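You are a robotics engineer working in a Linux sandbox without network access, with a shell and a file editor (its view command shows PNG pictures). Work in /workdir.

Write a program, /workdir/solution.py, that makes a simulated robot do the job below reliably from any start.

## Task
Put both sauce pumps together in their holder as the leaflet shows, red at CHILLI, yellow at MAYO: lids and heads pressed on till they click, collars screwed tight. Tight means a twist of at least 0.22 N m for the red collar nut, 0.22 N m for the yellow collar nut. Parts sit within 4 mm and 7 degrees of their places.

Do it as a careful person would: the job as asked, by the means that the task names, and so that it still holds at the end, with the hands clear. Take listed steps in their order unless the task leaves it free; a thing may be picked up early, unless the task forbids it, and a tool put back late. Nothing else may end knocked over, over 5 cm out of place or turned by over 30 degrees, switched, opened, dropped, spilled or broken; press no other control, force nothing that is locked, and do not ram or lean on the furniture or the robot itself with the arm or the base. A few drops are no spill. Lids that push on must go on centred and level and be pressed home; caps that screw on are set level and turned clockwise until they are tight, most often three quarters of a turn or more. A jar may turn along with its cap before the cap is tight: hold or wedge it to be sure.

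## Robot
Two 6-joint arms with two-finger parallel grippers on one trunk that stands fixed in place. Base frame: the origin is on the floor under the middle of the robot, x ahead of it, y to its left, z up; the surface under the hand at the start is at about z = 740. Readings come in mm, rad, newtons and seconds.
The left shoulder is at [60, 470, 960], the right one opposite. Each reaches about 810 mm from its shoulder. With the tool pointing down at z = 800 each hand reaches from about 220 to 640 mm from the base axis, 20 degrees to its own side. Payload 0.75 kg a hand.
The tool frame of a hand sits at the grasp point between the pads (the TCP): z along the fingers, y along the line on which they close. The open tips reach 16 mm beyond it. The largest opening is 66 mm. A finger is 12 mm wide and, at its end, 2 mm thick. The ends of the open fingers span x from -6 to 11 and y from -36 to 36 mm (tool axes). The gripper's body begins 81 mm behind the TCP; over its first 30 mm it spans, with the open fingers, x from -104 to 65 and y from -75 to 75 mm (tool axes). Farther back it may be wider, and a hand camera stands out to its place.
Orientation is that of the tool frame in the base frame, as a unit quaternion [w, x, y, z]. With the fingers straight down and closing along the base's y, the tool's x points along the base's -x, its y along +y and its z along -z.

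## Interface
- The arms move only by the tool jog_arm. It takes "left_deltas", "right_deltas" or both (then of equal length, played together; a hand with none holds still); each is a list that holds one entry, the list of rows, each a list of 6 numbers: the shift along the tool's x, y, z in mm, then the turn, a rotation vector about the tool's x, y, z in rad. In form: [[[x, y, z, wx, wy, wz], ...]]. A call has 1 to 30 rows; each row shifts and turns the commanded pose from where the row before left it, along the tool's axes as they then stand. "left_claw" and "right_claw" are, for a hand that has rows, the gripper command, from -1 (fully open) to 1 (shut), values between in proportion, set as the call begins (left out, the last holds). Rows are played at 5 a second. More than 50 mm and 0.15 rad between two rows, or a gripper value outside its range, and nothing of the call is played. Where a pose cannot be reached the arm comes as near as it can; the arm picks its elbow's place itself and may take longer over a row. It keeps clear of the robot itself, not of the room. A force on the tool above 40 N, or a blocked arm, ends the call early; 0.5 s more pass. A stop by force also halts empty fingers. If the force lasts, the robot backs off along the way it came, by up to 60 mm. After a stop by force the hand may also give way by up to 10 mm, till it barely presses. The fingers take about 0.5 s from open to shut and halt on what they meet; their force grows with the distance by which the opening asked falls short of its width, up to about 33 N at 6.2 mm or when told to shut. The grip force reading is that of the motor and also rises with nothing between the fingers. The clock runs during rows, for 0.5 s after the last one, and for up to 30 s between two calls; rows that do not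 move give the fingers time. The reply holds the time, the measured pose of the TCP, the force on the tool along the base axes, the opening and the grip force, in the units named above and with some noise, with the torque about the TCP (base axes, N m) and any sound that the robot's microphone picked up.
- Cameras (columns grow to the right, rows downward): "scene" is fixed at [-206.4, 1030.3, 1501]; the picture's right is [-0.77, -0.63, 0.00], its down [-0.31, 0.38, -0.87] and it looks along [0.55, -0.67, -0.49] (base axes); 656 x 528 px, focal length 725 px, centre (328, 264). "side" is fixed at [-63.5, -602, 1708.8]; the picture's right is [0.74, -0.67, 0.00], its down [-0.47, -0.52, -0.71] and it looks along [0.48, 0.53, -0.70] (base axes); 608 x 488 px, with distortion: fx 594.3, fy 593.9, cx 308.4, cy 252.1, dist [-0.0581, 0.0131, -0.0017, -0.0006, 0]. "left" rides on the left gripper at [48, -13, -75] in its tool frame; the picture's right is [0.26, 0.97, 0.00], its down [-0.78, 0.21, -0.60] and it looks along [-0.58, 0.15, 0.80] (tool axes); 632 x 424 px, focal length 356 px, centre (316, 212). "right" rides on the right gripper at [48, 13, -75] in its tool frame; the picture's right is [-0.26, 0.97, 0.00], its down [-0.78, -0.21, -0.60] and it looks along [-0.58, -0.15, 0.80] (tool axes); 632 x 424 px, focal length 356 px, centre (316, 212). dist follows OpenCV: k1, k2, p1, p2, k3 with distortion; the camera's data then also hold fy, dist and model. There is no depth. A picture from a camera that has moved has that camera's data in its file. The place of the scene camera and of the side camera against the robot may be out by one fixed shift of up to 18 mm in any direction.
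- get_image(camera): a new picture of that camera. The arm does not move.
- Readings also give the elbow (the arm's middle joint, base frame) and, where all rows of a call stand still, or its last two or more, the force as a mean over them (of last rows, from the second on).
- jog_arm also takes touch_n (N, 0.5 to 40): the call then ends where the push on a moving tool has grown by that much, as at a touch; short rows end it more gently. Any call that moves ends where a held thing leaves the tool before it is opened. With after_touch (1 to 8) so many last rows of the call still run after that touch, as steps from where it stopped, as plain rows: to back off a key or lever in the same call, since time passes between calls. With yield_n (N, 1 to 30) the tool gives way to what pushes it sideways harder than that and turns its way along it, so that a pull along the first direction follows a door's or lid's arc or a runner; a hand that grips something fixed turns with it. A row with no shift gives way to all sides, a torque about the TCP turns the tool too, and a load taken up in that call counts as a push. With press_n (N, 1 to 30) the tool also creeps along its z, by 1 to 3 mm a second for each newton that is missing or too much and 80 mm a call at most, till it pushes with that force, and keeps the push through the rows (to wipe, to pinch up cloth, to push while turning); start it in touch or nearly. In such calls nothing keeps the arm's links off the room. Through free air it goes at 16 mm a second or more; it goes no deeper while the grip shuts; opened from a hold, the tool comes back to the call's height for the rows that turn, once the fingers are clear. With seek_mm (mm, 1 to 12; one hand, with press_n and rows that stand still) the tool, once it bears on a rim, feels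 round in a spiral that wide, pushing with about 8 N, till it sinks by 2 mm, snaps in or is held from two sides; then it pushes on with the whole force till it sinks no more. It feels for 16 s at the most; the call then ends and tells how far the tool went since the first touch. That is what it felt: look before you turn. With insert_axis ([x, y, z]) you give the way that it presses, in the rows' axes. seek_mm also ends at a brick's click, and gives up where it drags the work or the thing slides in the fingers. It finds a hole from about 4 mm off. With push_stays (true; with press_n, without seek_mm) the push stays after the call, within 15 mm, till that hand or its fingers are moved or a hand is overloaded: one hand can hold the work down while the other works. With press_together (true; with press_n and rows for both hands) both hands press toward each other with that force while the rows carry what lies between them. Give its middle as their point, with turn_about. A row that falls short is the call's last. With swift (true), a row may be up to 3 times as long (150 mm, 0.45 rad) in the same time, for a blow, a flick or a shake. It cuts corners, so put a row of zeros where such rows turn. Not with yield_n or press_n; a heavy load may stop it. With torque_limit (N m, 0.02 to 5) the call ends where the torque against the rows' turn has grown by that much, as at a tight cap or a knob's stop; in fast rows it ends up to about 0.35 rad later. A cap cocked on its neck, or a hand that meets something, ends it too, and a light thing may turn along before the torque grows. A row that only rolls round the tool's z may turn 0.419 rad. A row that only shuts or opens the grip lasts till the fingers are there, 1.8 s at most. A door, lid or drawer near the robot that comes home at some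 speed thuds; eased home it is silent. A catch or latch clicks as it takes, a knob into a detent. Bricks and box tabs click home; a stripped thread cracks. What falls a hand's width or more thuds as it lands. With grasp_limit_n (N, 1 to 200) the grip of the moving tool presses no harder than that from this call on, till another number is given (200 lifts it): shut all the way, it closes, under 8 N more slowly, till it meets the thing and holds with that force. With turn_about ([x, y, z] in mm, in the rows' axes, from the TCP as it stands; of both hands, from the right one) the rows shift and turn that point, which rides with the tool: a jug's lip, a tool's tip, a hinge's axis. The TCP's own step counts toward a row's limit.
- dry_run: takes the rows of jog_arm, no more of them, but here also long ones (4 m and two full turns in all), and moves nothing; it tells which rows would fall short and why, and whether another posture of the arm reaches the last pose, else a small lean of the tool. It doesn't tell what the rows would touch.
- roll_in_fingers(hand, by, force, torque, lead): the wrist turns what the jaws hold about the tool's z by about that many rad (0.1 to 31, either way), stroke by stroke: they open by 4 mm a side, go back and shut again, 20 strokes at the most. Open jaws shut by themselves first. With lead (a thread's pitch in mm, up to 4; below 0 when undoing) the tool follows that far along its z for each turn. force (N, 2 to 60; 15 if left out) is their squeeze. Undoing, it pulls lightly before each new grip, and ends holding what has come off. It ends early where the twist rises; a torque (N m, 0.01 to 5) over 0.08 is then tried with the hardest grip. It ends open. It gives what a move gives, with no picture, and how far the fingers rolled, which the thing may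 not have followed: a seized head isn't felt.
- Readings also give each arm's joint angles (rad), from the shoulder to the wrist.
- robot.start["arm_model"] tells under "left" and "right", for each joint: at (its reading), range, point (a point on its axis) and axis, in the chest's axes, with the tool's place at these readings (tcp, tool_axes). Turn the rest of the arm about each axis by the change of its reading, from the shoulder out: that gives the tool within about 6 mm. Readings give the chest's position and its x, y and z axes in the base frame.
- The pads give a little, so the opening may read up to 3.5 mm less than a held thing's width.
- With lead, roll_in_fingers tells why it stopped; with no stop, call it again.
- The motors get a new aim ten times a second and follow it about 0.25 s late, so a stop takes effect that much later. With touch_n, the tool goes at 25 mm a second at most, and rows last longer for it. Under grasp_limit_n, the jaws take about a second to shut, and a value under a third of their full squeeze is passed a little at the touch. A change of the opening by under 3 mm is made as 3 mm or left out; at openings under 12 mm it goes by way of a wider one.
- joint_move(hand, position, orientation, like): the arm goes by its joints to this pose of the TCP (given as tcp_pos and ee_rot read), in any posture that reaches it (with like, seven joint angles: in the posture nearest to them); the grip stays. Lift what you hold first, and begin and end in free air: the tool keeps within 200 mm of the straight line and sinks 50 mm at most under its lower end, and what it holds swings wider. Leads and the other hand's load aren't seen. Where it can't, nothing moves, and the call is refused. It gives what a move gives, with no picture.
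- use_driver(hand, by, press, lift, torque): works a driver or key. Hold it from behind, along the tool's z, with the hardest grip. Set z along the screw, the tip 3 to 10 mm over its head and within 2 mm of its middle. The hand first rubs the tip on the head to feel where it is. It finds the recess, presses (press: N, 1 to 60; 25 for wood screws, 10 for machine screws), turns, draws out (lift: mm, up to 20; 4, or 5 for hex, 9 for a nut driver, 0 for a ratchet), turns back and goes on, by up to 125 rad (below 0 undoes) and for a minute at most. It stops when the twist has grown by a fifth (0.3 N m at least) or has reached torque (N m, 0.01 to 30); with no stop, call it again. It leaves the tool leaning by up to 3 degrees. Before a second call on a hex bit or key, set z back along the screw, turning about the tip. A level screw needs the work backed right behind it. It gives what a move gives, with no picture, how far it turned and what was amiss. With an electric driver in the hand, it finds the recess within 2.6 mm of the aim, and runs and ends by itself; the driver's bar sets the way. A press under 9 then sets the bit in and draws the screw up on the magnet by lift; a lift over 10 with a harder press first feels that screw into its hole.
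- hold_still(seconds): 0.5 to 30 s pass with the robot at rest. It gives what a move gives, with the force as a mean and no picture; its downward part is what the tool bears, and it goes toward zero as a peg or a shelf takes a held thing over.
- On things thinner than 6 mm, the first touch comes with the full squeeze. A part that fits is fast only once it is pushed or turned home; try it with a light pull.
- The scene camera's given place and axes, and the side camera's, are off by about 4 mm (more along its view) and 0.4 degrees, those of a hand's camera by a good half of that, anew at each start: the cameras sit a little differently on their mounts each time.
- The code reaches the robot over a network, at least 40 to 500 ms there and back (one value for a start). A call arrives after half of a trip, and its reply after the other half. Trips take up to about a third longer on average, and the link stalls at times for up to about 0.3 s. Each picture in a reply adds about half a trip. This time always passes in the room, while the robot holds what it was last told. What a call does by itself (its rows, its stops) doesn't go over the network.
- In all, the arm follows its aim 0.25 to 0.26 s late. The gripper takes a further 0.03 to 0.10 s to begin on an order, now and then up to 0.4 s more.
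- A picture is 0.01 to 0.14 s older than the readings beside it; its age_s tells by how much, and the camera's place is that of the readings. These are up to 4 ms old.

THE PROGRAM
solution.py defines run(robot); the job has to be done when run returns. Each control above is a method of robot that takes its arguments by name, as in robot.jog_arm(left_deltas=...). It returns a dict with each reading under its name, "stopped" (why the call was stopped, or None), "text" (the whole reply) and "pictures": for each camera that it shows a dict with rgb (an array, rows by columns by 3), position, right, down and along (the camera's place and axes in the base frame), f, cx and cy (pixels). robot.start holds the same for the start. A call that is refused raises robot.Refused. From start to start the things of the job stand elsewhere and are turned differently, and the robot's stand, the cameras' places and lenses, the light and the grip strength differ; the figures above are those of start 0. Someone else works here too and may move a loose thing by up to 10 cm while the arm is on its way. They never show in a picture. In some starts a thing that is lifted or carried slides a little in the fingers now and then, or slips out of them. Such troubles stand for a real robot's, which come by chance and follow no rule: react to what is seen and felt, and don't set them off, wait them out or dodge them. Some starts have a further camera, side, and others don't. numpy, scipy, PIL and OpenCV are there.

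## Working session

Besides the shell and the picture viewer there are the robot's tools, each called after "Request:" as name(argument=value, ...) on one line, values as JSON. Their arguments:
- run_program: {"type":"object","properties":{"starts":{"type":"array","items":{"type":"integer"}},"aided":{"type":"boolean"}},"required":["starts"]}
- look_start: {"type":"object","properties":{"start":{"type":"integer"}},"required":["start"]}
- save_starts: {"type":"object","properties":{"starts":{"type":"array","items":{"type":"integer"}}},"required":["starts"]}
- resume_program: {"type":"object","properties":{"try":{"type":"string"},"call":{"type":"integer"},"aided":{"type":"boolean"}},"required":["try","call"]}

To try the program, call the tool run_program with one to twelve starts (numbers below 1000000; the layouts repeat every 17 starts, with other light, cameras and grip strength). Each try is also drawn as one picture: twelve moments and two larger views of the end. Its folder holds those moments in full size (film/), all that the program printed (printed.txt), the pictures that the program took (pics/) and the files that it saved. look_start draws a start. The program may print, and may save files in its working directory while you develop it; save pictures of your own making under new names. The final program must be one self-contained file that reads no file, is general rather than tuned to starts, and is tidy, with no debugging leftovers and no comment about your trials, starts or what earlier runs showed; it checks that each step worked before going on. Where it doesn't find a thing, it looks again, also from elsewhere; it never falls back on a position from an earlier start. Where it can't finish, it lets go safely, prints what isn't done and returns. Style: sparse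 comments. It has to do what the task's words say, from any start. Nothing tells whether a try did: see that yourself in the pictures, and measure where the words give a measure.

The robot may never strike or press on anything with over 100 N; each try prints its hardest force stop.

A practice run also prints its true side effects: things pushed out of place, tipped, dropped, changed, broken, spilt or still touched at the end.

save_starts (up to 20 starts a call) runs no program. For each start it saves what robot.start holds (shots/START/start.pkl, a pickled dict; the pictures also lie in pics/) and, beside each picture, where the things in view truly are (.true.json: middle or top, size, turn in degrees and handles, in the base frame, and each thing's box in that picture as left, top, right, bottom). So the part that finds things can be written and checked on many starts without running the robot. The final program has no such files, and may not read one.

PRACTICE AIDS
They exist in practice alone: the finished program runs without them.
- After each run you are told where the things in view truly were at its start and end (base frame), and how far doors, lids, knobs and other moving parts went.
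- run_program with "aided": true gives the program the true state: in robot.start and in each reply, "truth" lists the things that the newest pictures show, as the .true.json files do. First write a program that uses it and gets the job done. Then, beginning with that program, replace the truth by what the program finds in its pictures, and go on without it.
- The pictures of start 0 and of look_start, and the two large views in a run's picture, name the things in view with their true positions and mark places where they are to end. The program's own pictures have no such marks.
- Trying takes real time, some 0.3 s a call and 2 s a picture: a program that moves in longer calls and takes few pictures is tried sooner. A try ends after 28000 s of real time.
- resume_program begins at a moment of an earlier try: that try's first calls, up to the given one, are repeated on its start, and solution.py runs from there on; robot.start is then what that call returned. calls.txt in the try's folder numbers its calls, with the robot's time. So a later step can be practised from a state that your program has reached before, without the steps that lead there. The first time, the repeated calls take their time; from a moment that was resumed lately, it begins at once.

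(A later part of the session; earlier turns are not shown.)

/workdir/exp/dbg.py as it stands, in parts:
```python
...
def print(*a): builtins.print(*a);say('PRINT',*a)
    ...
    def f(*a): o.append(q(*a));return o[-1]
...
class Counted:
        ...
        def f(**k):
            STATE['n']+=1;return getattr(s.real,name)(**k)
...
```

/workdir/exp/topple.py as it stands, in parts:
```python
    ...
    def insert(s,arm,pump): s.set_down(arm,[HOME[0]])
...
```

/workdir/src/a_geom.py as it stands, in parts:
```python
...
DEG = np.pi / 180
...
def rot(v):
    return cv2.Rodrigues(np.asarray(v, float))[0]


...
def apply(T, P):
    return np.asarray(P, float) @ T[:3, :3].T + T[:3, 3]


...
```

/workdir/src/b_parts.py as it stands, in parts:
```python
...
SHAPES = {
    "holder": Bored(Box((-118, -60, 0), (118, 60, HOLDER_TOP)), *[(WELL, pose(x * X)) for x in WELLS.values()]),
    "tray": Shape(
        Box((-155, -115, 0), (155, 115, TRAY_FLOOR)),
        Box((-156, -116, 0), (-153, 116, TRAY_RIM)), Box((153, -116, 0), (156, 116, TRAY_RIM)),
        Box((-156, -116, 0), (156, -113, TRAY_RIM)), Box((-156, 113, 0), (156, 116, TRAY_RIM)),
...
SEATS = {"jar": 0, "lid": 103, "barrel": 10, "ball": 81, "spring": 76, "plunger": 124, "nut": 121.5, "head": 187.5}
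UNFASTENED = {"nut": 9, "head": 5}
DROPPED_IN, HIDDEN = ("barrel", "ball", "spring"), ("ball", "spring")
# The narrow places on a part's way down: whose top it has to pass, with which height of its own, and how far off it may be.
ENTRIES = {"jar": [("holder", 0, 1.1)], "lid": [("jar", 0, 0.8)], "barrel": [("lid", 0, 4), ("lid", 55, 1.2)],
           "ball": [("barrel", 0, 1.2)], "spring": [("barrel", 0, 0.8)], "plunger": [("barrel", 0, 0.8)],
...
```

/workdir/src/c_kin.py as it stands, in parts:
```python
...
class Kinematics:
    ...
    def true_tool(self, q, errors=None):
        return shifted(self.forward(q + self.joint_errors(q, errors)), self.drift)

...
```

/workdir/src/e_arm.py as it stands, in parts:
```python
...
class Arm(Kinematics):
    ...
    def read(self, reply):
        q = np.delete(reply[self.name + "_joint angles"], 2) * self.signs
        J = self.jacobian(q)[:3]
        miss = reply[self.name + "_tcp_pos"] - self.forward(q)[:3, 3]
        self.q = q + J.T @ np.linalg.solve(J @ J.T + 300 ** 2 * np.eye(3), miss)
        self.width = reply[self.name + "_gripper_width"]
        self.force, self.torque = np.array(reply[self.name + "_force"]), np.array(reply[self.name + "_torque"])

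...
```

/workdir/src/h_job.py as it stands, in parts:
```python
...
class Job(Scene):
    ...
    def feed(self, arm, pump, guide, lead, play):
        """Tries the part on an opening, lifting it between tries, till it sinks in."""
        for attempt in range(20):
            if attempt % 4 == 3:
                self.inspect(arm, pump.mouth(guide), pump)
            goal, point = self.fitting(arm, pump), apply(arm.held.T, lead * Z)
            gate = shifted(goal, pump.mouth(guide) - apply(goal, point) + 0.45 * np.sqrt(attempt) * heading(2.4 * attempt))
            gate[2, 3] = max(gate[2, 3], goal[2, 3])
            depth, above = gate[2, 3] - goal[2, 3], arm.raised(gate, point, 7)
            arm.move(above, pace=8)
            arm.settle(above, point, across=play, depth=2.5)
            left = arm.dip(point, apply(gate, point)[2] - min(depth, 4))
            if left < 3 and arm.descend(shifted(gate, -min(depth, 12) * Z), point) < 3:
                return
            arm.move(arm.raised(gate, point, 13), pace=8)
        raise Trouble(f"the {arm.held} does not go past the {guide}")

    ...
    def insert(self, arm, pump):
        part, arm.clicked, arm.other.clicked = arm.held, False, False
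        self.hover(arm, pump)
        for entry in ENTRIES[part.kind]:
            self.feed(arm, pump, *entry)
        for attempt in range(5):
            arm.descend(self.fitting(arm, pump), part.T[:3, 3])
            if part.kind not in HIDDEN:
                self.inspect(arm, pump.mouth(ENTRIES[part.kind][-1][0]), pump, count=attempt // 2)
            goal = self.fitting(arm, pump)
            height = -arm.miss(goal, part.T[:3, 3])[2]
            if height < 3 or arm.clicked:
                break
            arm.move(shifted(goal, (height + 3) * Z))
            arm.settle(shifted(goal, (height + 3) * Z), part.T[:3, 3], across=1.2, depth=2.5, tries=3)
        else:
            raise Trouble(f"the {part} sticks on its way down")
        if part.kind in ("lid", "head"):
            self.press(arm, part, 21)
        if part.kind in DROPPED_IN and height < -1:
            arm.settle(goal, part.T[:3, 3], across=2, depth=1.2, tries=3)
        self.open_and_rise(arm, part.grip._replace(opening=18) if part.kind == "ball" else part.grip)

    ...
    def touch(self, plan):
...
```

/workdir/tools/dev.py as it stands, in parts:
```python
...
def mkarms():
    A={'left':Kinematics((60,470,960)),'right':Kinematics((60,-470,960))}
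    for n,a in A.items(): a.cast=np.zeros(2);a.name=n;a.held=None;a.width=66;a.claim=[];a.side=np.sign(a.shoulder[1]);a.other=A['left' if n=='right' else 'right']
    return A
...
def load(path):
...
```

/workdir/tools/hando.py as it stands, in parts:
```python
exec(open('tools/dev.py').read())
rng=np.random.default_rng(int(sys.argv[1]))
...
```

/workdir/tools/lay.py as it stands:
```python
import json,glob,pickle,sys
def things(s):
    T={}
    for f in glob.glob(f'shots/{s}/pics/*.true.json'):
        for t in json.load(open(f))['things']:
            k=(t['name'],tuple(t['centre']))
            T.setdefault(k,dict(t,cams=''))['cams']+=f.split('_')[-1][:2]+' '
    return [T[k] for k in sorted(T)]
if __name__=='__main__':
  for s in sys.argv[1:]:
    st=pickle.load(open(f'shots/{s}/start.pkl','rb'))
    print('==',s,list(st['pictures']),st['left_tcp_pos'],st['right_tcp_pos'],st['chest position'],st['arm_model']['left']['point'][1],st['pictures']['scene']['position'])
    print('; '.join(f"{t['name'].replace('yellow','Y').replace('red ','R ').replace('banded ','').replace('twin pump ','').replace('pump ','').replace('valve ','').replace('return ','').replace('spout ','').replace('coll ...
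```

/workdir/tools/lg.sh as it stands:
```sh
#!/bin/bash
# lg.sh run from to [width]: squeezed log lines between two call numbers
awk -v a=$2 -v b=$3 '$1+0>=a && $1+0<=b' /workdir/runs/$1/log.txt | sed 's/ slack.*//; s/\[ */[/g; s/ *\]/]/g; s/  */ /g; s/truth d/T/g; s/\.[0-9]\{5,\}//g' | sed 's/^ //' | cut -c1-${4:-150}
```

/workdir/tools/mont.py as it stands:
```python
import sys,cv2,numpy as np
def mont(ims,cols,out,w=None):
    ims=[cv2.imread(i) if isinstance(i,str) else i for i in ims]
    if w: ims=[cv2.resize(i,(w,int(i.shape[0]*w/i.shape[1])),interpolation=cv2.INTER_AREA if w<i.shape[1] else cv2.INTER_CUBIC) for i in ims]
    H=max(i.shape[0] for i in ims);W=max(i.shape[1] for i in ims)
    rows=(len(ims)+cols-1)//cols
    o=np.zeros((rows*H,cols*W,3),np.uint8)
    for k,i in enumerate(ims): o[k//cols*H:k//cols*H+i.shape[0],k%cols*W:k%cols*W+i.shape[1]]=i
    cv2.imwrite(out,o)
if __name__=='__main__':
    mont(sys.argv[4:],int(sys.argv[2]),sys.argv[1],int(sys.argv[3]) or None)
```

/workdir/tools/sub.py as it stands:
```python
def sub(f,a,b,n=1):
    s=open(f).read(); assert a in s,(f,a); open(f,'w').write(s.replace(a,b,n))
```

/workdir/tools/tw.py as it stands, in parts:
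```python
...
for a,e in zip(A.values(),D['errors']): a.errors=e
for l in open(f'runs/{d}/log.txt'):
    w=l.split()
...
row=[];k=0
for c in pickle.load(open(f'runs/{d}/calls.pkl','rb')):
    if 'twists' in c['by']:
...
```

```bash
cd /workdir && tools/lg.sh 051_start236 1524 1787 110 | grep -E "settle|dip|descend|PRINT|!!" | cut -c1-70 | paste - - | head -40; ls runs/051_start236/dbg | grep head | grep jpg | tail -12; cat tools/dbgm.py; python3 tools/dbgm.py 2 'runs/051_start236/dbg/15[259]*_measure_head.jpg' 'runs/051_start237/dbg/1[56]*_measure_head.jpg'
```

```text
1526 settle (1) [0.5 -0. -0.4 -0.1 -0.1 -0.2]	1528 dip 944 (2) 5.4 F[-0.1 -0.3 4.8] 
1532 settle (2) [0.2 -0.7 1.1 -0.1 -0.2 0.1]	1534 dip 944 (2) 5.6 F[-3. -3.5 0.5] 
1537 settle (1) [0. -0.1 0.2 0.3 0. -0.3]	1539 dip 944 (2) 5.3 F[-3.6 -3.1 3.3] 
1558 settle (5) [0.4 1.4 2.2 1. 0.2 0.6]	1561 dip 944 (3) 4.4 F[-2.6 -3.4 -0.5] 
1564 settle (1) [0.1 0. -1.2 -0.2 0.2 0.1]	1566 dip 944 (2) 5.5 F[-3.3 -2.6 4.6] 
1569 settle (1) [-0. -0.2 1.5 -0. -0.3 0.1]	1572 dip 944 (3) 0.8 F[-4.1 -4.6 3.5] 
1574 descend (2) [-2.6 -0.7 -5.4] F[0.9 -0.2 5.6] 	1578 settle (2) [0.2 0.1 0.9 0.1 -0.4 -0.]
1579 dip 944 (1) 5.9 F[-1.4 -3.6 3.2] 	1600 settle (3) [0.1 0. 0.4 0.2 -0.6 0.1]
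1601 dip 944 (1) 6.7 F[1.1 0.3 0.4] 	1604 settle (1) [-0.2 -0.8 0.6 -0.4 -0.1 -0.1]
1605 dip 944 (1) 5.8 F[-4.8 -4.3 1.] 	1607 settle (0) [-0.2 0. -1.1 0.2 0.2 0.1]
1608 dip 944 (1) 5.8 F[-4. -4.9 5.5] 	1611 settle (1) [0.6 -0.5 -0.6 0.1 -0.3 -0.2]
1612 dip 944 (1) 6.2 F[0.2 0.3 1.2] 	1631 settle (1) [0.3 -0.1 0.3 -0.1 0.2 -0.1]
1632 dip 944 (1) 5.7 F[-4. -4.4 1.5] 	1634 settle (0) [0.4 -0.5 -1. -0. 0.2 -0.3]
1635 dip 944 (1) 5.7 F[0.1 -0.4 4.1] 	1641 settle (4) [-0.2 -0.2 -0.3 -0.2 -0.6 -0.]
1642 dip 944 (1) 5.7 F[-2. -2.6 3.6] 	1648 settle (4) [-0.4 -0.2 -1.5 0.4 0.3 0.1]
1649 dip 944 (1) 5.8 F[-1.8 -2.6 2.3] 	1668 settle (1) [-0.1 0.1 -0.3 -0.2 -0. 0.2]
1671 dip 944 (3) 1.8 F[-2.5 -3.6 2.6] 	1673 descend (2) [-2. -0.5 -5.] F[-0.2 -0.3 5.6] 
1680 settle (5) [1.6 0.1 1. 0.2 -0.6 0.1]	1681 dip 944 (1) 6.2 F[-1.3 -1.2 -0.3] 
1685 settle (2) [0. -0.2 -0.7 -0.4 0.5 -0.2]	1686 dip 944 (1) 5.8 F[-3.4 -4.4 8.] 
1693 settle (5) [0.9 1.3 3.9 0.4 -0.9 -0.]	1695 dip 944 (2) 3.0 F[-0.3 1.1 1.2] 
1696 descend (1) [-1.4 -0.1 -7.3] F[5.6 5.6 1.7] 	1710 settle (1) [0. 0.5 1.4 -0.1 -0.1 0.1]
1711 dip 944 (1) 5.7 F[-3.2 -5.2 2.7] 	1712 PRINT the yellow head does not go past the plunger; trying again
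1729 settle (1) [-0.2 -0.4 0.2 -0.1 0. -0.]	1732 dip 943 (3) 0.9 F[1.1 1.7 6.9] 
1735 descend (3) [-1.2 0.1 -2.6] F[-1.5 -0.9 5.8] 	1738 descend (3) [-1.8 -0.2 -2.1] F[1.1 2. 9.1] 
1743 settle (0) [-0.1 0.4 1.6 0.2 -0.2 0.1]	1745 descend (2) [-1.2 -0.7 -4.1] F[1.1 1.1 6.] 
1751 settle (1) [-0.6 0.6 1.7 0.1 -0.2 0.1]	1753 descend (2) [-0.8 -1.3 -4.3] F[0.5 -0.8 1.1] 
1759 settle (0) [1. 0. 1. -0.4 -0.2 0.2]	1762 descend (3) [-1.2 -0.6 -2.7] F[0.7 -1.3 6.3] 
1770 !! right jog_arm None ['heard: snap'] [477.9 -27.1 958.] 32.1	1787 PRINT The red pump is assembled.
1787 PRINT The yellow pump is assembled.	
1552_measure_head.jpg
1596_measure_head.jpg
1629_measure_head.jpg
1666_measure_head.jpg
1708_measure_head.jpg
1727_measure_head.jpg
1742_measure_head.jpg
1749_measure_head.jpg
1758_measure_head.jpg
1767_measure_head.jpg
1779_check_seat_head.jpg
1779_confirm_head.jpg
import sys,glob,cv2,numpy as np
# dbgm.py cols pattern... : montage of debug strips
cols=int(sys.argv[1]);f=[x for p in sys.argv[2:] for x in sorted(glob.glob(p))][:24]
ims=[]
for x in f:
    i=cv2.imread(x)
    for k in range(0,i.shape[1],300):
        c=i[:,k:k+300].copy()
        if k==0: cv2.putText(c,x.split('start')[1].replace('/dbg/',' ')[:-4],(3,294),0,.45,(0,255,255),1)
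        ims.append(c)
ims+=[0*ims[0]]*(-len(ims)%cols)
cv2.imwrite('/workdir/view/a.png',np.vstack([np.hstack(ims[k:k+cols]) for k in range(0,len(ims),cols)]))
```

```bash
cd /workdir && python3 tools/dbgm.py 6 'runs/051_start236/dbg/15[25]*_measure_head.jpg' 'runs/051_start236/dbg/17[24]*_measure_head.jpg' 'runs/051_start237/dbg/16[0-5]*_measure_head.jpg'; tools/lg.sh 051_start237 1559 1950 110 | grep -E "dip|descend|PRINT|!!" | cut -c1-50 | paste - - - -; tools/lg.sh 051_start228 1727 2250 110 | grep -E "dip|descend|PRINT|!!" | cut -c1-50 | paste - - - -
```

```text
1596 dip 944 (2) 4.0 F[-0.6 -0.8 5.1] 	1603 dip 944 (4) 1.1 F[-3.7 -4.3 1.7] 	1605 descend (2) [-0.5 -0.3 -4.3] F[-1.4 -0.4 3.8]	1614 dip 944 (2) 4.3 F[-4.2 -4.5 2.7] 
1632 dip 943 (2) 5.1 F[0.5 0.6 1.9] 	1636 dip 943 (2) 4.6 F[-1.8 -1.4 3.4] 	1641 dip 943 (2) 4.7 F[-0.5 -1.2 1.5] 	1647 dip 943 (1) 5.7 F[0.4 0.9 1.5] 
1671 dip 944 (4) 0.8 F[-2.9 -2.8 4.] 	1673 descend (2) [-2.5 -1.9 -4.1] F[1. 2.3 6.] 	1680 dip 944 (2) 5.0 F[-3.4 -2.8 2.] 	1687 dip 944 (2) 5.0 F[-2.1 -2.4 3.] 
1693 dip 944 (2) 4.9 F[-4.6 -5.5 0.8] 	1717 dip 944 (1) 7.8 F[1.2 0.8 1.4] 	1724 dip 944 (2) 5.2 F[0.7 -1. 7.] 	1731 dip 944 (2) 5.1 F[0.7 0.4 2.2] 
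1737 dip 944 (3) 2.9 F[-1.8 -2.9 1.2] 	1739 descend (2) [-0.6 -1.4 -4.8] F[0.3 0.7 4.9] 	1762 dip 944 (3) 2.0 F[-2.8 -4.6 1.9] 	1764 descend (2) [-0.6 -0.2 -4.3] F[2.1 1.8 5.2] 
1768 dip 944 (2) 5.0 F[0.7 -0.6 2.5] 	1773 dip 944 (2) 5.2 F[-2.6 -4.3 4.1] 	1779 dip 944 (2) 5.1 F[-1.4 -0.9 0.6] 	1799 dip 944 (2) 5.1 F[-2.1 -3.4 0.9] 
1800 PRINT the yellow head does not go past the pl	1823 dip 944 (3) 0.9 F[0.3 1. 3.9] 	1825 descend (2) [-1.8 -1.6 -4.2] F[-0.3 0.3 4.9] 	1835 dip 944 (3) 2.0 F[1.5 2. 2.6] 
1837 descend (2) [-2.1 0.3 -4.8] F[-4. -4.4 2.6] 	1844 dip 944 (3) 2.5 F[-2.7 -3.7 0.9] 	1845 descend (1) [0.6 -1.2 -6.] F[4.2 6.7 1.7] 	1868 dip 944 (2) 5.3 F[-4. -4.5 1.] 
1874 dip 944 (1) 5.5 F[0. -2. 0.8] 	1879 dip 944 (1) 6.3 F[-0.3 0.2 1.5] 	1886 dip 944 (2) 5.3 F[-1.2 -0.7 2.8] 	1906 dip 944 (1) 5.7 F[-3. -4.1 -0.9] 
1915 dip 944 (5) 0.5 F[1.7 2.5 4.9] 	1918 descend (3) [0.4 -1.7 -2.9] F[-4.8 -5.4 3.4] 	1921 descend (3) [-1.3 -1.3 -2.5] F[0.8 2.6 7.3] 	1928 !! right jog_arm None ['heard: snap'] [494.8 
1949 PRINT The red pump is assembled.	1949 PRINT The yellow pump is assembled.		
1757 dip 944 (1) 7.3 F[-0.6 -2. 7.1] 	1765 dip 944 (1) 7.2 F[-1.3 -2.7 2.5] 	1769 dip 944 (1) 7.2 F[-2.9 -2.3 2.1] 	1784 dip 943 (1) 5.7 F[-3.9 -4.8 1.1] 
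1787 dip 943 (1) 5.6 F[-2.2 -2.7 6.6] 	1792 dip 943 (2) 5.5 F[-1.7 -1. 2.1] 	1796 dip 943 (1) 6.0 F[-1.4 -1.2 2.5] 	1813 dip 944 (1) 5.9 F[-1. -0.3 6.9] 
1821 dip 944 (1) 6.0 F[-3.9 -4.1 2.2] 	1827 dip 944 (1) 6.0 F[-2.2 -1.7 2.3] 	1835 dip 944 (1) 6.8 F[-3.2 -1.7 -1.4] 	1853 dip 944 (1) 5.5 F[-3.6 -3.7 0.7] 
1858 dip 944 (2) 5.2 F[-1. -2. 3.7] 	1864 dip 944 (3) 2.3 F[-1.5 -0.5 2.] 	1866 descend (2) [-0.2 -0.6 -4.7] F[-0.4 -0.6 4.6]	1871 dip 944 (1) 5.5 F[-4.3 -3.9 0.8] 
1885 dip 943 (2) 5.4 F[-1. -1.9 7.9] 	1889 dip 943 (1) 6.0 F[-1.4 -0.8 0.2] 	1893 dip 943 (1) 5.7 F[-2.2 -2.7 7.] 	1900 dip 943 (4) 1.5 F[-3.8 -2.8 2.2] 
1902 descend (2) [-2.4 -0. -5.2] F[-2.4 -1.1 2.9] 	1921 dip 943 (2) 5.5 F[0. -0.4 4.9] 	1922 PRINT the yellow head does not go past the pl	1940 dip 944 (2) 0.5 F[-3.6 -2.7 3.7] 
1942 descend (2) [-1.7 -2.6 -4.6] F[0.8 -0.4 5.6] 	1949 dip 944 (2) 5.5 F[-4.3 -3.9 1.2] 	1959 dip 944 (3) 1.8 F[-1.8 -1.3 2.6] 	1961 descend (2) [-1.2 -0.7 -4.5] F[-0.6 -1.4 3.9]
1978 dip 943 (3) 2.1 F[-1.7 -1.7 1.7] 	1980 descend (2) [-2. -1.5 -4.8] F[0.7 0.2 4.9] 	1987 dip 943 (2) 5.4 F[-3.1 -3. 4.4] 	1997 dip 943 (4) 1.2 F[0.2 0.1 5.9] 
1999 descend (2) [-0.9 -1.7 -4.3] F[0.5 1.4 5.3] 	2005 dip 943 (1) 5.9 F[-0.9 -0.9 1.4] 	2022 dip 944 (2) 5.6 F[-3.5 -2.6 1.8] 	2026 dip 944 (1) 5.5 F[-0.9 -2.8 2.1] 
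2035 dip 944 (2) 5.4 F[-1.6 -1.2 3.] 	2041 dip 944 (2) 5.4 F[-2.2 -1.4 1.5] 	2055 dip 944 (1) 6.1 F[0. -0.5 1.5] 	2059 dip 944 (1) 6.1 F[0.3 0.9 8.] 
2063 dip 944 (1) 5.8 F[-4.3 -3.4 0.3] 	2071 dip 944 (1) 5.8 F[-2.9 -2.3 2.9] 	2085 dip 943 (1) 6.4 F[-3.6 -4.5 1.4] 	2089 dip 943 (1) 6.8 F[-3.3 -2.1 4.] 
2092 dip 943 (1) 6.6 F[-2.1 -3.9 6.7] 	2098 dip 943 (1) 6.4 F[-4.4 -3.2 2.3] 	2117 dip 943 (1) 6.5 F[-1.7 -1.6 1.5] 	2118 PRINT the yellow head does not go past the pl
2138 descend (1) [-2.7 -1.3 -4.7] F[-2.6 -5.7 5.8]	2187 dip 944 (2) 0.5 F[-3.1 -3.4 3.9] 	2190 descend (3) [-2.8 -2.5 -2.9] F[1.7 0.2 7.6] 	2193 descend (3) [-1.9 -1.2 -2.] F[1.7 1. 8.7] 
2200 !! right jog_arm None ['heard: snap'] [466. -	2217 PRINT The red pump is assembled.	2217 PRINT The yellow pump is assembled.	
```

View /workdir/view/a.png

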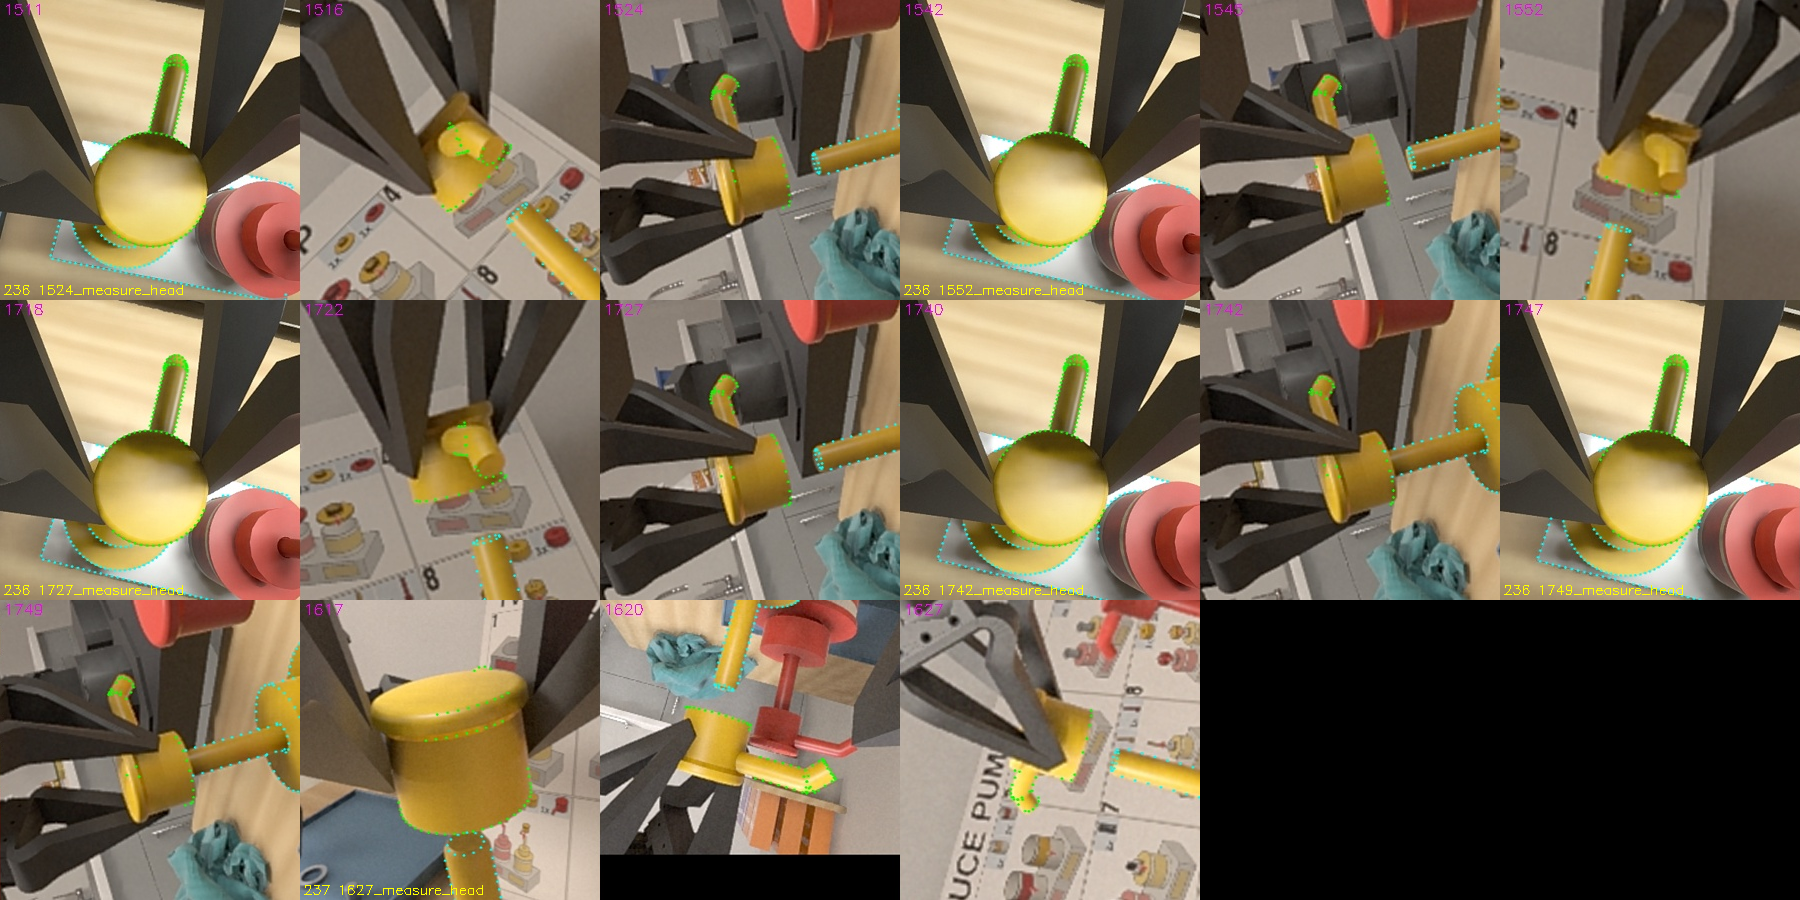

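```bash
cd /workdir && cat > tools/touch.py <<'E'
exec(open('tools/dev.py').read())
import os
# touch.py kind runs...: where each dip came down relative to the opening (radial, tangential of the arm)
kind=sys.argv[1];guide={'head':'plunger','spring':'barrel','plunger':'barrel','lid':'jar'}[kind];cells=[];ALL=[]
for d in sorted(x for r in sys.argv[2:] for x in glob.glob(f'runs/{r}_*')):
    C={c['n']:c for c in pickle.load(open(d+'/calls.pkl','rb'))};M=sorted(glob.glob(d+f'/dbg/*_measure_{kind}.pkl'));cur=None;G={}
    for l in open(d+'/log.txt'):
        w=l.split()
        if len(w)>2 and w[1]=='install': cur=(w[2],w[0])
        if len(w)>3 and w[1]=='dip' and cur[0]==kind:
            n=int(w[0]);k=int(w[3].strip('()'));left=float(w[4]);m=[x for x in M if int(os.path.basename(x)[:4])<n][-1];D=pickle.load(open(m,'rb'));A=mkarms();c=C[n];a=A[c['h']];i=c['h']=='right'
            a.errors,a.drift=D['errors'][i],D['drift'][i];ts=[D['things'][j] for j in D['ts']];P=ts[0][2];g=[t for t in ts[1:] if t[0]==guide][0][2]
            T=a.true_tool(C[n-k+1]['q'])@P;low=min((apply(T,h*Z) for h in (0,48 if kind=='spring' else 0)),key=lambda p:p[2]);e=low-apply(g,SHAPES[guide].high[2]*Z);R=rot(c['q'][0]*Z)
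            G.setdefault((cur[1],c['h'][0],ts[0][1][0]),[]).append((*(e@R)[:2],left))
    for key,v in G.items():
        ALL+=[(*x,j) for j,x in enumerate(v)]
        if len(v)>=4: cells.append((d[5:8]+d[-3:]+' '+' '.join(key),v))
cells.append(('first',[x[:3] for x in ALL if x[3]==0]))
ims=[]
for name,v in cells[-24:]:
    im=np.full((200,200,3),255,np.uint8);cv2.rectangle(im,(0,0),(199,199),(0,0,0))
    for r in (1,2,3): cv2.circle(im,(100,100),25*r,(200,200,200))
    for x,y,l in v: cv2.circle(im,(int(100+25*x),int(100-25*y)),3,(0,160,0) if l<3 else (0,0,255),-1)
    cv2.putText(im,name,(3,12),0,.42,(0,0,0));cv2.putText(im,f'{np.median([l for *_,l in v if l>=3] or 0):.1f}',(3,195),0,.42,(0,0,0));ims.append(im)
ims+=[0*ims[0]]*(-len(ims)%6);cv2.imwrite(f'view/{kind}.png',np.vstack([np.hstack(ims[k:k+6]) for k in range(0,len(ims),6)]))
A=np.array(ALL);f=A[A[:,3]==0];print(len(f),'first ok',(f[:,2]<3).mean(),'all',len(A),(A[:,2]<3).mean(),'mean ok',A[A[:,2]<3,:2].mean(0),'mean fail',A[A[:,2]>=3,:2].mean(0))
E
python3 tools/touch.py head 044 045 048 051; python3 tools/touch.py spring 044 045 048 051
```

```text
32 first ok 0.78125 all 143 0.3986013986013986 mean ok [ 0.18 -0.  ] mean fail [1.32 0.29]
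54 first ok 0.46296296296296297 all 203 0.3694581280788177 mean ok [-0.33 -0.06] mean fail [1.1  0.14]
```

```bash
cd /workdir && python3 -c "
import cv2,numpy as np
cv2.imwrite('view/a.png',np.vstack([cv2.imread('view/head.png'),cv2.imread('view/spring.png')]))"
```

```text
(no output)
```

View /workdir/view/a.png

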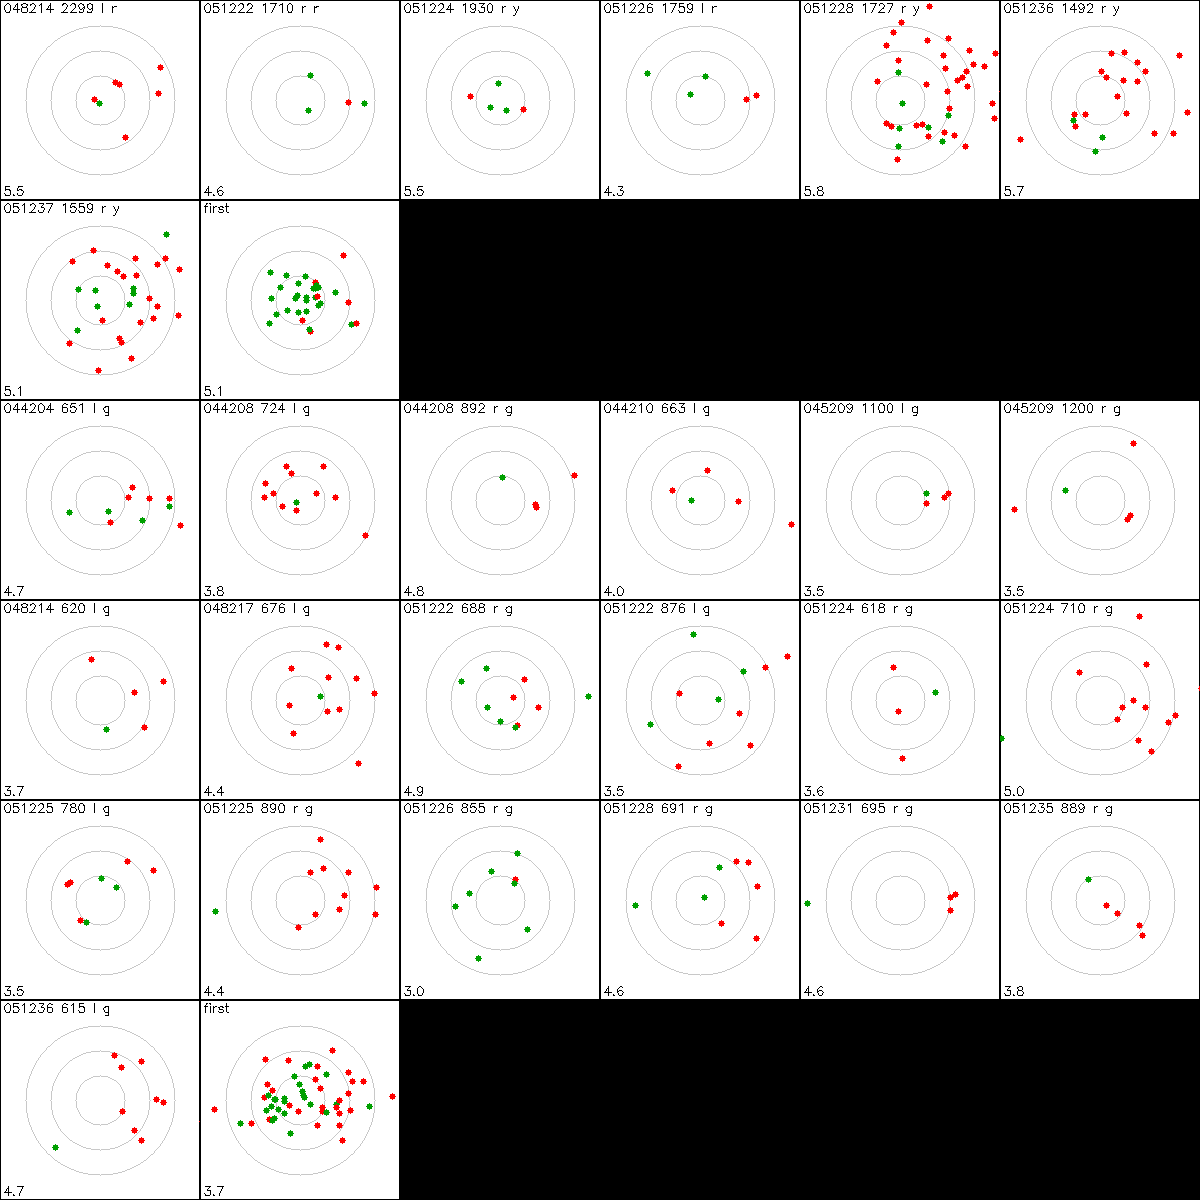

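```bash
cd /workdir; cat > tools/depths.py <<'E'
import sys,glob,re
kind=sys.argv[1]
for d in sorted(x for r in sys.argv[2:] for x in glob.glob(f'runs/{r}_*')):
    cur=None;o=[]
    for l in open(d+'/log.txt'):
        w=l.replace('[',' ').replace(']',' ').split()
        if len(w)<2: continue
        if w[1]=='install':
            cur=w[2]
            if cur==kind: o.append('|'+w[0])
        if cur!=kind: continue
        if w[1]=='dip': o.append(f'{float(w[4]):.0f}' if float(w[4])<3 else '.')
        if w[1]=='descend': o.append(f'({-float(w[5]):.1f})')
        if w[1]=='inspect': o.append('i')
        if w[1] in('press','press_home','aim_spout','PRINT'): o.append({'press':'P','press_home':'H','aim_spout':'A','PRINT':'!'}[w[1]])
        if 'snap' in l: o.append('*')
    print(d[-3:],''.join(o).replace('|',' |')[:260])
E
python3 tools/depths.py head 048 051; python3 tools/depths.py spring 051;  python3 tools/depths.py lid 051
```

```text
209  |1523i1(1.2)(1.7)iP*A |1608i1(0.2)(0.2)iP*H(7.0)P!!
211 
213 
214  |2299i...i...1(2.7)(2.4)iP*AA |2458i1(4.2)0(2.2)(2.3)iP*AH(9.5)PA!!
217  |1545i-1(1.1)(0.3)iP*AA |1643i1(1.1)(1.4)iP*H(5.5)P!!
218  |1694i1(1.0)(0.7)iP*A |1776i.1(2.1)(1.3)iP*AAH(7.8)P!!
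219 
220  |1410i(2.4)i.2(2.4)(2.2)iP* |1514i0(2.5)(1.8)iP*!!
222  |1710i(2.0)i.1(4.3)1(4.2)i1(2.1)(1.6)iP* |1845i(2.6)i0(1.6)(1.2)iP*!!
223  |1763i0(0.8)(0.8)iP* |1821i(2.9)i1(2.1)(1.6)iP*AH(7.7)P!!
224  |1828i(1.7)i0(0.6)(0.6)iP* |1930i1(4.0)..i1(3.9)1(2.8)(1.2)iP*A!!
225  |1956i0(3.1)1(4.2)1(2.3)(1.2)iP* |2043i(0.0)i0(3.1)1(2.8)(1.3)iP*H(7.6)P!!
226  |1759i1(2.7)(3.0)i(8.3)i(7.8)i(9.0)i(8.2)i!i1(4.3)..i2(1.3)(1.5)iP*A |1966i0(2.8)(2.4)iP*!!
228  |1633i(6.1)i1(2.4)(1.5)iP* |1727i...i....i....i..2(4.7).i...2(5.2)i.!i0(4.6).2(4.5)i2(4.8).1(4.3).i....i....i....i.!i(4.7)i0(2.9)(2.0)iP*!!
230  |1450i!!i(2.4)i1(2.4)(2.2)iP*AAH(7.8)P |1658i2(2.2)(2.1)iP*!!
231  |1488i1(2.2)(1.6)iP* |1551i0(1.7)(1.1)iP*AH(9.4)P!!
235  |1852!i1(1.6)(1.3)iP*AH(6.4)P |2007i(1.3)i0(1.7)(0.9)iP*!!
236  |1421i1(2.2)(1.6)iP* |1492i...i..1(5.4).i....i....i2(5.0)...(7.3)i.!i1(2.6)(2.1)i(4.1)i(4.3)i(2.7)iP*!!
237  |1463i(2.8)i2(2.4)(2.1)iP* |1559i.1(4.3).i....i1(4.1)...i...3(4.8)i2(4.3)...i.!i1(4.2)2(4.8)2(6.0)i....i.0(2.9)(2.5)iP*!!
238 
222  |688i..3(10.4)i3(8.7).2(9.9)2(10.0)i.-1(2.6)(17.6)(17.1)(16.6)(16.2)(16.9)!i-3(-0.6)(14.6)(13.8)(12.8)(10.1)(0.3) |876i...i.2(11.0)2(10.9)2(10.6)i...-1(-2.6)(-0.4)
223  |837i-1(-0.1)(0.0) |885i(3.1)i2(-0.5)(0.6)
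224  |618ii...i1(-0.9)(0.3) |710i(2.4)i...i....i....i.-7(-0.6)(-0.3)
225  |780i.3(10.7)3(11.1)i....i-2(-0.8)(-1.3) |890i...i....i...-5(-0.3)(-0.6)
226  |727ii!!i(1.2)i-2(-2.7)(0.2) |855i.3(8.5)1(6.9)i2(9.0)2(9.4)1(8.3)2(9.1)i-2(0.4)(-0.8)
228  |637i.0(-0.2)(-0.2) |691i!!i(4.9)i1(9.8)2(9.5).i....i-0(0.3)(-0.3)
230  |598i-1(-2.2)(0.4) |639i-2(0.8)(-0.2)
231  |648i-2(-2.2)(0.1) |695i...i-6(-0.7)(0.1)
235  |839i1(-0.5)(0.0) |889i...i.-4(-0.2)(-0.8)
236  |615!i...i....i..-1(0.2)(-1.4) |779i-1(-1.7)(-2.7)
237  |685i!!i(3.5)i1(0.6)(-1.4) |806i-1(-0.8)(-0.6)
238 
222  |197i0(1.9)(2.0)iP* |257i...i.1(1.1)(1.6)iP*
223  |192i...i.1(2.3)(2.5)iP* |298i-0(1.1)(1.4)iP*
224  |231i-0(1.3)(1.2)iP* |294i-1(7.6)-1(1.0)(1.3)iP*
225  |242i(-1.3)i-1*(0.5)(0.5)iP |331i-1(1.3)(1.5)iP*
226  |193i1(1.3)(1.5)iP* |256i(1.0)i-2(0.6)(0.6)iP*
228  |227i.1(1.3)(0.9)iP* |301i-0(2.4)(2.4)iP*
230  |210i-1(2.6)(1.9)iP* |271i(0.1)i1(0.8)(1.0)iP*
231  |225i(3.9)i.-2(1.9)*(1.2)iP |329i1(1.8)(1.9)iP*
235  |202i...i....i....i...-1(1.4)(1.5)iP* |386i-1(1.9)(1.6)iP*
236  |199i-1(1.7)(1.7)iP* |256i.1(2.1)(1.7)iP*
237  |262i-2(1.3)(0.9)iP* |330i-1(1.5)(1.4)iP*
238  |107iii(0.3)i(3.2)
```

```bash
cd /workdir && python3 - <<'E'
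import sys; sys.path.insert(0,'tools')
s=open('tools/touch.py').read()
s=s.replace("T=a.true_tool(C[n-k+1]['q'])@P;","q0=C[max(x for x in C if x<=n-k and C[x]['h']==c['h'])]['q'].copy();q1=C[n-k+1]['q'];dq=(q1-q0)/DEG;q0[1]+=7/550;T=a.true_tool(q0)@P;DQ.append((*dq,left,C[n-k+1]['way'][2],C[n-k+1]['way'][4]));").replace("ALL=[]","ALL=[];DQ=[]")
s+='''
DQ=np.array(DQ)
for ok in (1,0):
  for w in (-1,1):
    m=((DQ[:,6]<2.5)==ok)&(DQ[:,7]==w);print(ok,w,m.sum(),DQ[m,:7].mean(0),DQ[m,:7].std(0))
'''
open('tools/touch2.py','w').write(s)
E
python3 tools/touch2.py head 044 045 048 051; python3 tools/touch2.py spring 044 045 048 051;python3 tools/touch2.py lid 044 045 048 051;python3 tools/touch2.py plunger 044 045 048 051; python3 -c "
import cv2,numpy as np
cv2.imwrite('view/a.png',np.vstack([cv2.imread('view/spring.png'),cv2.imread('view/lid.png')]))"
```

```text
32 first ok 0.78125 all 143 0.3986013986013986 mean ok [-0.05 -0.09] mean fail [0.12 0.09]
1 -1 19 [ 0.01  0.86 -0.12 -0.04 -0.02  0.05  1.47] [0.05 0.27 0.24 0.21 0.32 0.25 0.63]
1 1 36 [ 0.01  0.83  0.23  0.   -0.25  0.02  0.6 ] [0.07 0.23 0.27 0.26 0.32 0.2  0.34]
0 -1 64 [ 0.    0.6  -0.14  0.04 -0.23 -0.02  5.57] [0.05 0.17 0.29 0.21 0.36 0.15 0.86]
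0 1 24 [ 0.03  0.5   0.16 -0.   -0.39  0.02  5.36] [0.06 0.17 0.3  0.19 0.4  0.14 0.83]
54 first ok 0.46296296296296297 all 203 0.3694581280788177 mean ok [-0.28 -0.05] mean fail [0.03 0.1 ]
1 -1 27 [ 0.01  0.89 -0.08 -0.01 -0.08  0.    0.06] [0.06 0.35 0.39 0.18 0.31 0.15 1.39]
1 1 37 [-0.01  1.    0.32  0.04 -0.29 -0.04 -1.53] [0.1  0.27 0.29 0.27 0.31 0.29 2.31]
0 -1 84 [-0.    0.72 -0.14  0.01 -0.19  0.01  4.64] [0.04 0.27 0.34 0.18 0.36 0.14 1.36]
0 1 55 [-0.    0.68  0.19  0.01 -0.29 -0.02  3.65] [0.08 0.23 0.3  0.27 0.38 0.24 0.61]
38 first ok 0.7894736842105263 all 71 0.6056338028169014 mean ok [-0.18  0.07] mean fail [-0.13 -0.04]
1 -1 5 [-0.02  0.77 -0.07  0.05  0.01  0.03  0.48] [0.04 0.21 0.25 0.2  0.28 0.15 0.9 ]
1 1 36 [ 0.01  0.86  0.31 -0.06 -0.33  0.11 -0.23] [0.09 0.27 0.39 0.32 0.35 0.34 1.22]
0 -1 17 [ 0.    0.66 -0.13  0.02 -0.15 -0.01  4.16] [0.06 0.14 0.21 0.16 0.29 0.18 0.75]
0 1 13 [-0.    0.65  0.08 -0.   -0.18  0.09  3.68] [0.03 0.18 0.27 0.3  0.33 0.25 0.57]
34 first ok 0.8529411764705882 all 45 0.7555555555555555 mean ok [-0.07 -0.13] mean fail [ 0.13 -0.07]
1 -1 6 [-0.03  1.04 -0.12  0.18  0.14 -0.06 -0.52] [0.03 0.18 0.14 0.17 0.18 0.11 0.99]
1 1 28 [ 0.03  1.17  0.44 -0.06 -0.31  0.07 -3.46] [0.08 0.25 0.35 0.17 0.29 0.16 2.36]
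0 -1 6 [-0.01  0.84 -0.07  0.08 -0.26 -0.2   4.05] [0.06 0.14 0.18 0.18 0.22 0.18 0.24]
0 1 5 [ 0.02  0.66  0.1   0.02 -0.36 -0.11  3.86] [0.04 0.17 0.33 0.39 0.14 0.33 0.43]
```

```bash
cd /workdir && python3 - <<'E'
import sys; sys.path.insert(0,'tools')
from sub import sub
sub('src/b_parts.py','''UNFASTENED = {"nut": 9, "head": 5}
''','''UNFASTENED = {"nut": 9, "head": 5}
# How far short of its aim a part may stop and yet be in; a head goes stiffly onto its stem.
SHORTFALL = dict.fromkeys(SEATS, 3) | {"head": 5.7}
''')
sub('src/h_job.py','point) < 3:\n                return','point) < SHORTFALL[arm.held.kind]:\n                return')
sub('src/h_job.py','if height < 3 or arm.clicked:','if height < SHORTFALL[part.kind] or arm.clicked:')
E
tools/lg.sh 051_start238 405 640 150 | grep -v -E "around|confirm" | head -50; ls runs/051_start238/dbg/*jar*jpg | head; python3 tools/dbgm.py 6 'runs/051_start238/dbg/04*_confirm_jar.jpg'
```

```text
405 settle (2) [-0.1 -0.5 -0.3 0. 0.2 0.]
405 reach_round right (4) lean 33 miss [-0.1 -0.5 -0.3]
406 shut right (1) 4.8
411 drop yellow jar 89 755
414 install jar [t=622]
414 fit_part yellow jar 
414 locate yellow jar 
425 best (0) None
425 best (0) None
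425 rival yellow jar 0.77/753 T90 T[4.8 4. 0.6] y-176 t90
425 match yellow jar 0.77 d[-0. -0. -0. -0. 1. 0.] T[4.9 4. 0.7] y-176 t90
425 take right yellow jar 
432 match yellow jar 0.70 d[1.5 1.2 -1.8 -0.4 -0.7 -0.6] T[3.9 2.9 1.3] y-176 t90
433 PRINT the right arm does not get to its goal; trying again
433 back_off 
435 take_stock 
437 survey 
523 best (0) tray [614.4 -280.6 763.9] [-55. -54. -54.]
523 best (0) tray [615.7 414. 764.] [-58. -58. -57.]
523 best (0) leaflet [759.9 67.1 871.] [-32. -31. -29.]
523 best (0) holder [477.7 106. 767.7] [-55. -5.]
523 best (0) red jar [717.1 475.8 803.6] [-35. -5.]
523 best (0) None
523 best (0) yellow jar [661.4 376. 784.2] [-9. -9. -5.]
523 best (0) red lid [708.9 -337.3 762.1] [-33. -30. -29.]
523 best (0) None
523 best (0) None
523 best (0) red nut [515.4 480.4 759.7] [-48. -5.]
523 best (0) yellow nut [328.8 -185.9 751.4] [-40. -5.]
523 best (0) red head [337.3 309.7 753.3] [-43. -5.]
523 best (0) yellow head [541.5 -305. 761.4] [-43. -31. -31.]
523 best (0) red plunger [620.6 -147.9 778.4] [-39. -5.]
523 best (0) yellow plunger [701.3 306.6 756.] [-9. -7. -6.]
523 best (0) barrel [615.6 481.8 812.1] [-49. -5.]
523 best (0) barrel [608.2 -239.2 763.6] [-51. -5.]
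523 best (0) spring [580.2 -375.9 772.] [-28. -12. -12.]
523 best (0) spring [452.8 286.3 743.] [-7. -6. -5.]
523 best (0) ball [483.4 -232.5 755.] [-15. -13. -13.]
523 best (0) ball [465.4 520.1 755.] [-13. -13. -12.]
523 survey 
611 best (0) tray [615.9 -279.1 764.] [-65. -62. -62.]
611 best (0) tray [615.4 415.1 764.] [-62. -61. -60.]
611 best (0) leaflet [759.1 69.2 871.3] [-36. -34. -33.]
611 best (0) holder [478.2 106.5 767.8] [-72. -5.]
611 best (0) red jar [717.2 477. 803.7] [-39. -5.]
611 best (0) None
611 best (0) yellow jar [662.2 370.8 781.5] [-9. -8. -5.]
611 best (0) red lid [709.5 -336.2 762.1] [-36. -33. -31.]
611 best (0) None
611 best (0) None
runs/051_start238/dbg/0401_confirm_jar.jpg
runs/051_start238/dbg/0425_confirm_jar.jpg
runs/051_start238/dbg/0432_confirm_jar.jpg
runs/051_start238/dbg/0629_confirm_jar.jpg
runs/051_start238/dbg/0643_confirm_jar.jpg
runs/051_start238/dbg/0747_confirm_jar.jpg
runs/051_start238/dbg/0761_confirm_jar.jpg
runs/051_start238/dbg/0860_confirm_jar.jpg
runs/051_start238/dbg/0874_confirm_jar.jpg
```

```bash
cd /workdir && grep -H "slipped out" runs/0{3,4,5}*/printed.txt | sed 's/printed.txt:the//; s/slipped.*//; s/runs.//' | paste - - - - ; for d in runs/0{37,44,45,48,51}*; do grep -H "left the tool" $d/log.txt | sed 's/runs.//; s/stopped in.*one//; s/log.txt//'; done
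```

```text
031_start11/ spring 	031_start12/ red jar 	035_start5/ yellow jar 	035_start9/ yellow lid 
045_start205/ barrel 	045_start211/ yellow jar 	048_start211/ ball 	048_start219/ red nut 
051_start222/ barrel 	051_start224/ red plunger 	051_start236/ spring 	
045_start205/: 467    !! left jog_arm  [] [321.9  57.4 826.2] 0.0
045_start211/: 180    !! right jog_arm  [] [ 645.9 -364.4  912.6] 0.0
048_start211/: 535     !! right jog_arm  [] [ 494.9 -143.1  970.7] 0.0
048_start219/: 856     !! left jog_arm  ['heard: thud'] [491.6 242.3 971.7] 0.0
051_start222/: 427     !! left jog_arm  [] [624.2 482.3 846. ] 0.0
051_start224/: 918     !! right jog_arm  ['heard: thud'] [ 488.8 -127.9 1002.3] 0.0
051_start236/: 630     !! left jog_arm  [] [743.9 521.8 825.7] 0.0
```

```bash
cd /workdir && sed -n 57,100p tools/dev.py; cat tools/det2.py
```

```text
def scene(s):
    e,c,T=pickle.load(open(f'runs/scene{s}.pkl','rb'))
    st=pickle.load(open('shots/2/start.pkl','rb'))
    class Rb: start=st
    L,R=Arm(Rb,'left'),Arm(Rb,'right');L.other,R.other=R,L;L.errors,R.errors=e;L.cast,R.cast=c
    S=Scene([L,R]);S.things=[Thing(*t) for t in T]
    for t in S.all('ball'): t.T=t.T@pose(7*Z)
    for a in S.arms: a.q=a.joints_for(S.home(a))
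    return S
def load(path):
    D=pickle.load(open(path,'rb'));A=mkarms();d=path.split('dbg/')[0];V=[]
    for a,e,c in zip(A.values(),D['errors'],D['cast']): a.errors,a.cast=e,c
    for a,e in zip(A.values(),D.get('drift',())): a.drift=e
    K=[]
    for k,c,T,h in D['things']:
        t=Thing(k,c,T);K.append(t)
        if h: t.hand=A[h];A[h].held=t
    for p in D['views']:
        v=View.__new__(View);v.__dict__.update(p);v.arm=A[p['h']];v.arm.q=v.q;v.clear=cv2.imdecode(p['clear'],0)
        if 'other_q' not in p:
            o=v.arm.other;q0=q=o.inverse(p['other_tool'])
            for _ in range(4): q=q0-o.joint_errors(q)
            v.other_q=q
        v.arm.other.q=v.other_q;v.update(np.zeros(6))
        v.rgb=cv2.imread(picfile(d,p['n']))[...,::-1].copy();V.append(v)
    return V,K,[K[i] for i in D['ts']],D
def picfile(d,n):
    calls=[int(l.split()[0]) for l in open(d+'calls.txt') if 'get_image' in l]
    files=sorted((f for f in glob.glob(d+'pics/*.png') if '/000_' not in f),key=lambda f:int(f.split('/')[-1].split('_')[0]))
    return dict(zip(calls[::-1],files[::-1]))[n]
def run_views(run,lo=0,hi=90):
    import json
    d=f'runs/{run}/';A=mkarms();st=pickle.load(open(d+'calls.pkl','rb'));V=[]
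    first={h:next(c for c in st if c['h']==h) for h in A}
    for n in [int(l.split()[0]) for l in open(d+'calls.txt') if 'get_image' in l]:
        if lo<=n<=hi:
            for h,a in A.items():
                c=([first[h]]+[c for c in st if c['h']==h and c['n']<=n])[-1];a.q,a.width=c['q'],c['w']
            f=picfile(d,n);p=json.load(open(f[:-3]+'json'));p['rgb']=cv2.imread(f)[...,::-1].copy();V.append(View(p,A[f.split('_')[-1][:-4]]));V[-1].n=n
    return list(A.values()),V
def scene_at(path):
    D=pickle.load(open(path,'rb'));st=pickle.load(open('shots/2/start.pkl','rb'))
    class Rb: start=st
    S=Job(Rb);A={a.name:a for a in S.arms}
import sys; sys.path.insert(0,'tools')
from dev import *
for s in sys.argv[1:]:
    arms,V=run_views(s,0,86) if 'start' in s else survey_views(int(s));n=int(s.split('start')[-1])%17
    TR=[Thing(*t) for t in pickle.load(open(f'runs/scene{102+n}.pkl','rb'))[2]]
    K=recognise(arms,V,[])
    near=lambda t:min([x for x in TR if x.kind==t.kind and x.colour==t.colour],key=lambda x:norm(x.middle-t.middle))
    g=np.median([near(t).middle-t.middle for t in K],0);err=lambda t:norm(near(t).middle-t.middle-g)
    rec=[(t.kind,err(t),t.marks,[(err(f[1]),f[1].marks) for f in t.note if f[1]]) for t in K]
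    H=[t for t in K if t.kind=='holder'];yaw=H and wrap(bearing(H[0].T[:3,0])-bearing(near(H[0]).T[:3,0]))/DEG
    print(s,len(K),np.round(yaw),' '.join(f"{k}{'!!'*int(e>13)}:{e:.0f}mm {m[0]:.2f}x{m[1]:.2f}" for k,e,m,_ in rec if e>13 or m[0]*m[1]<.2),flush=True)
    pickle.dump(rec,open(f'/tmp/rec_{s}.pkl','wb'))
```

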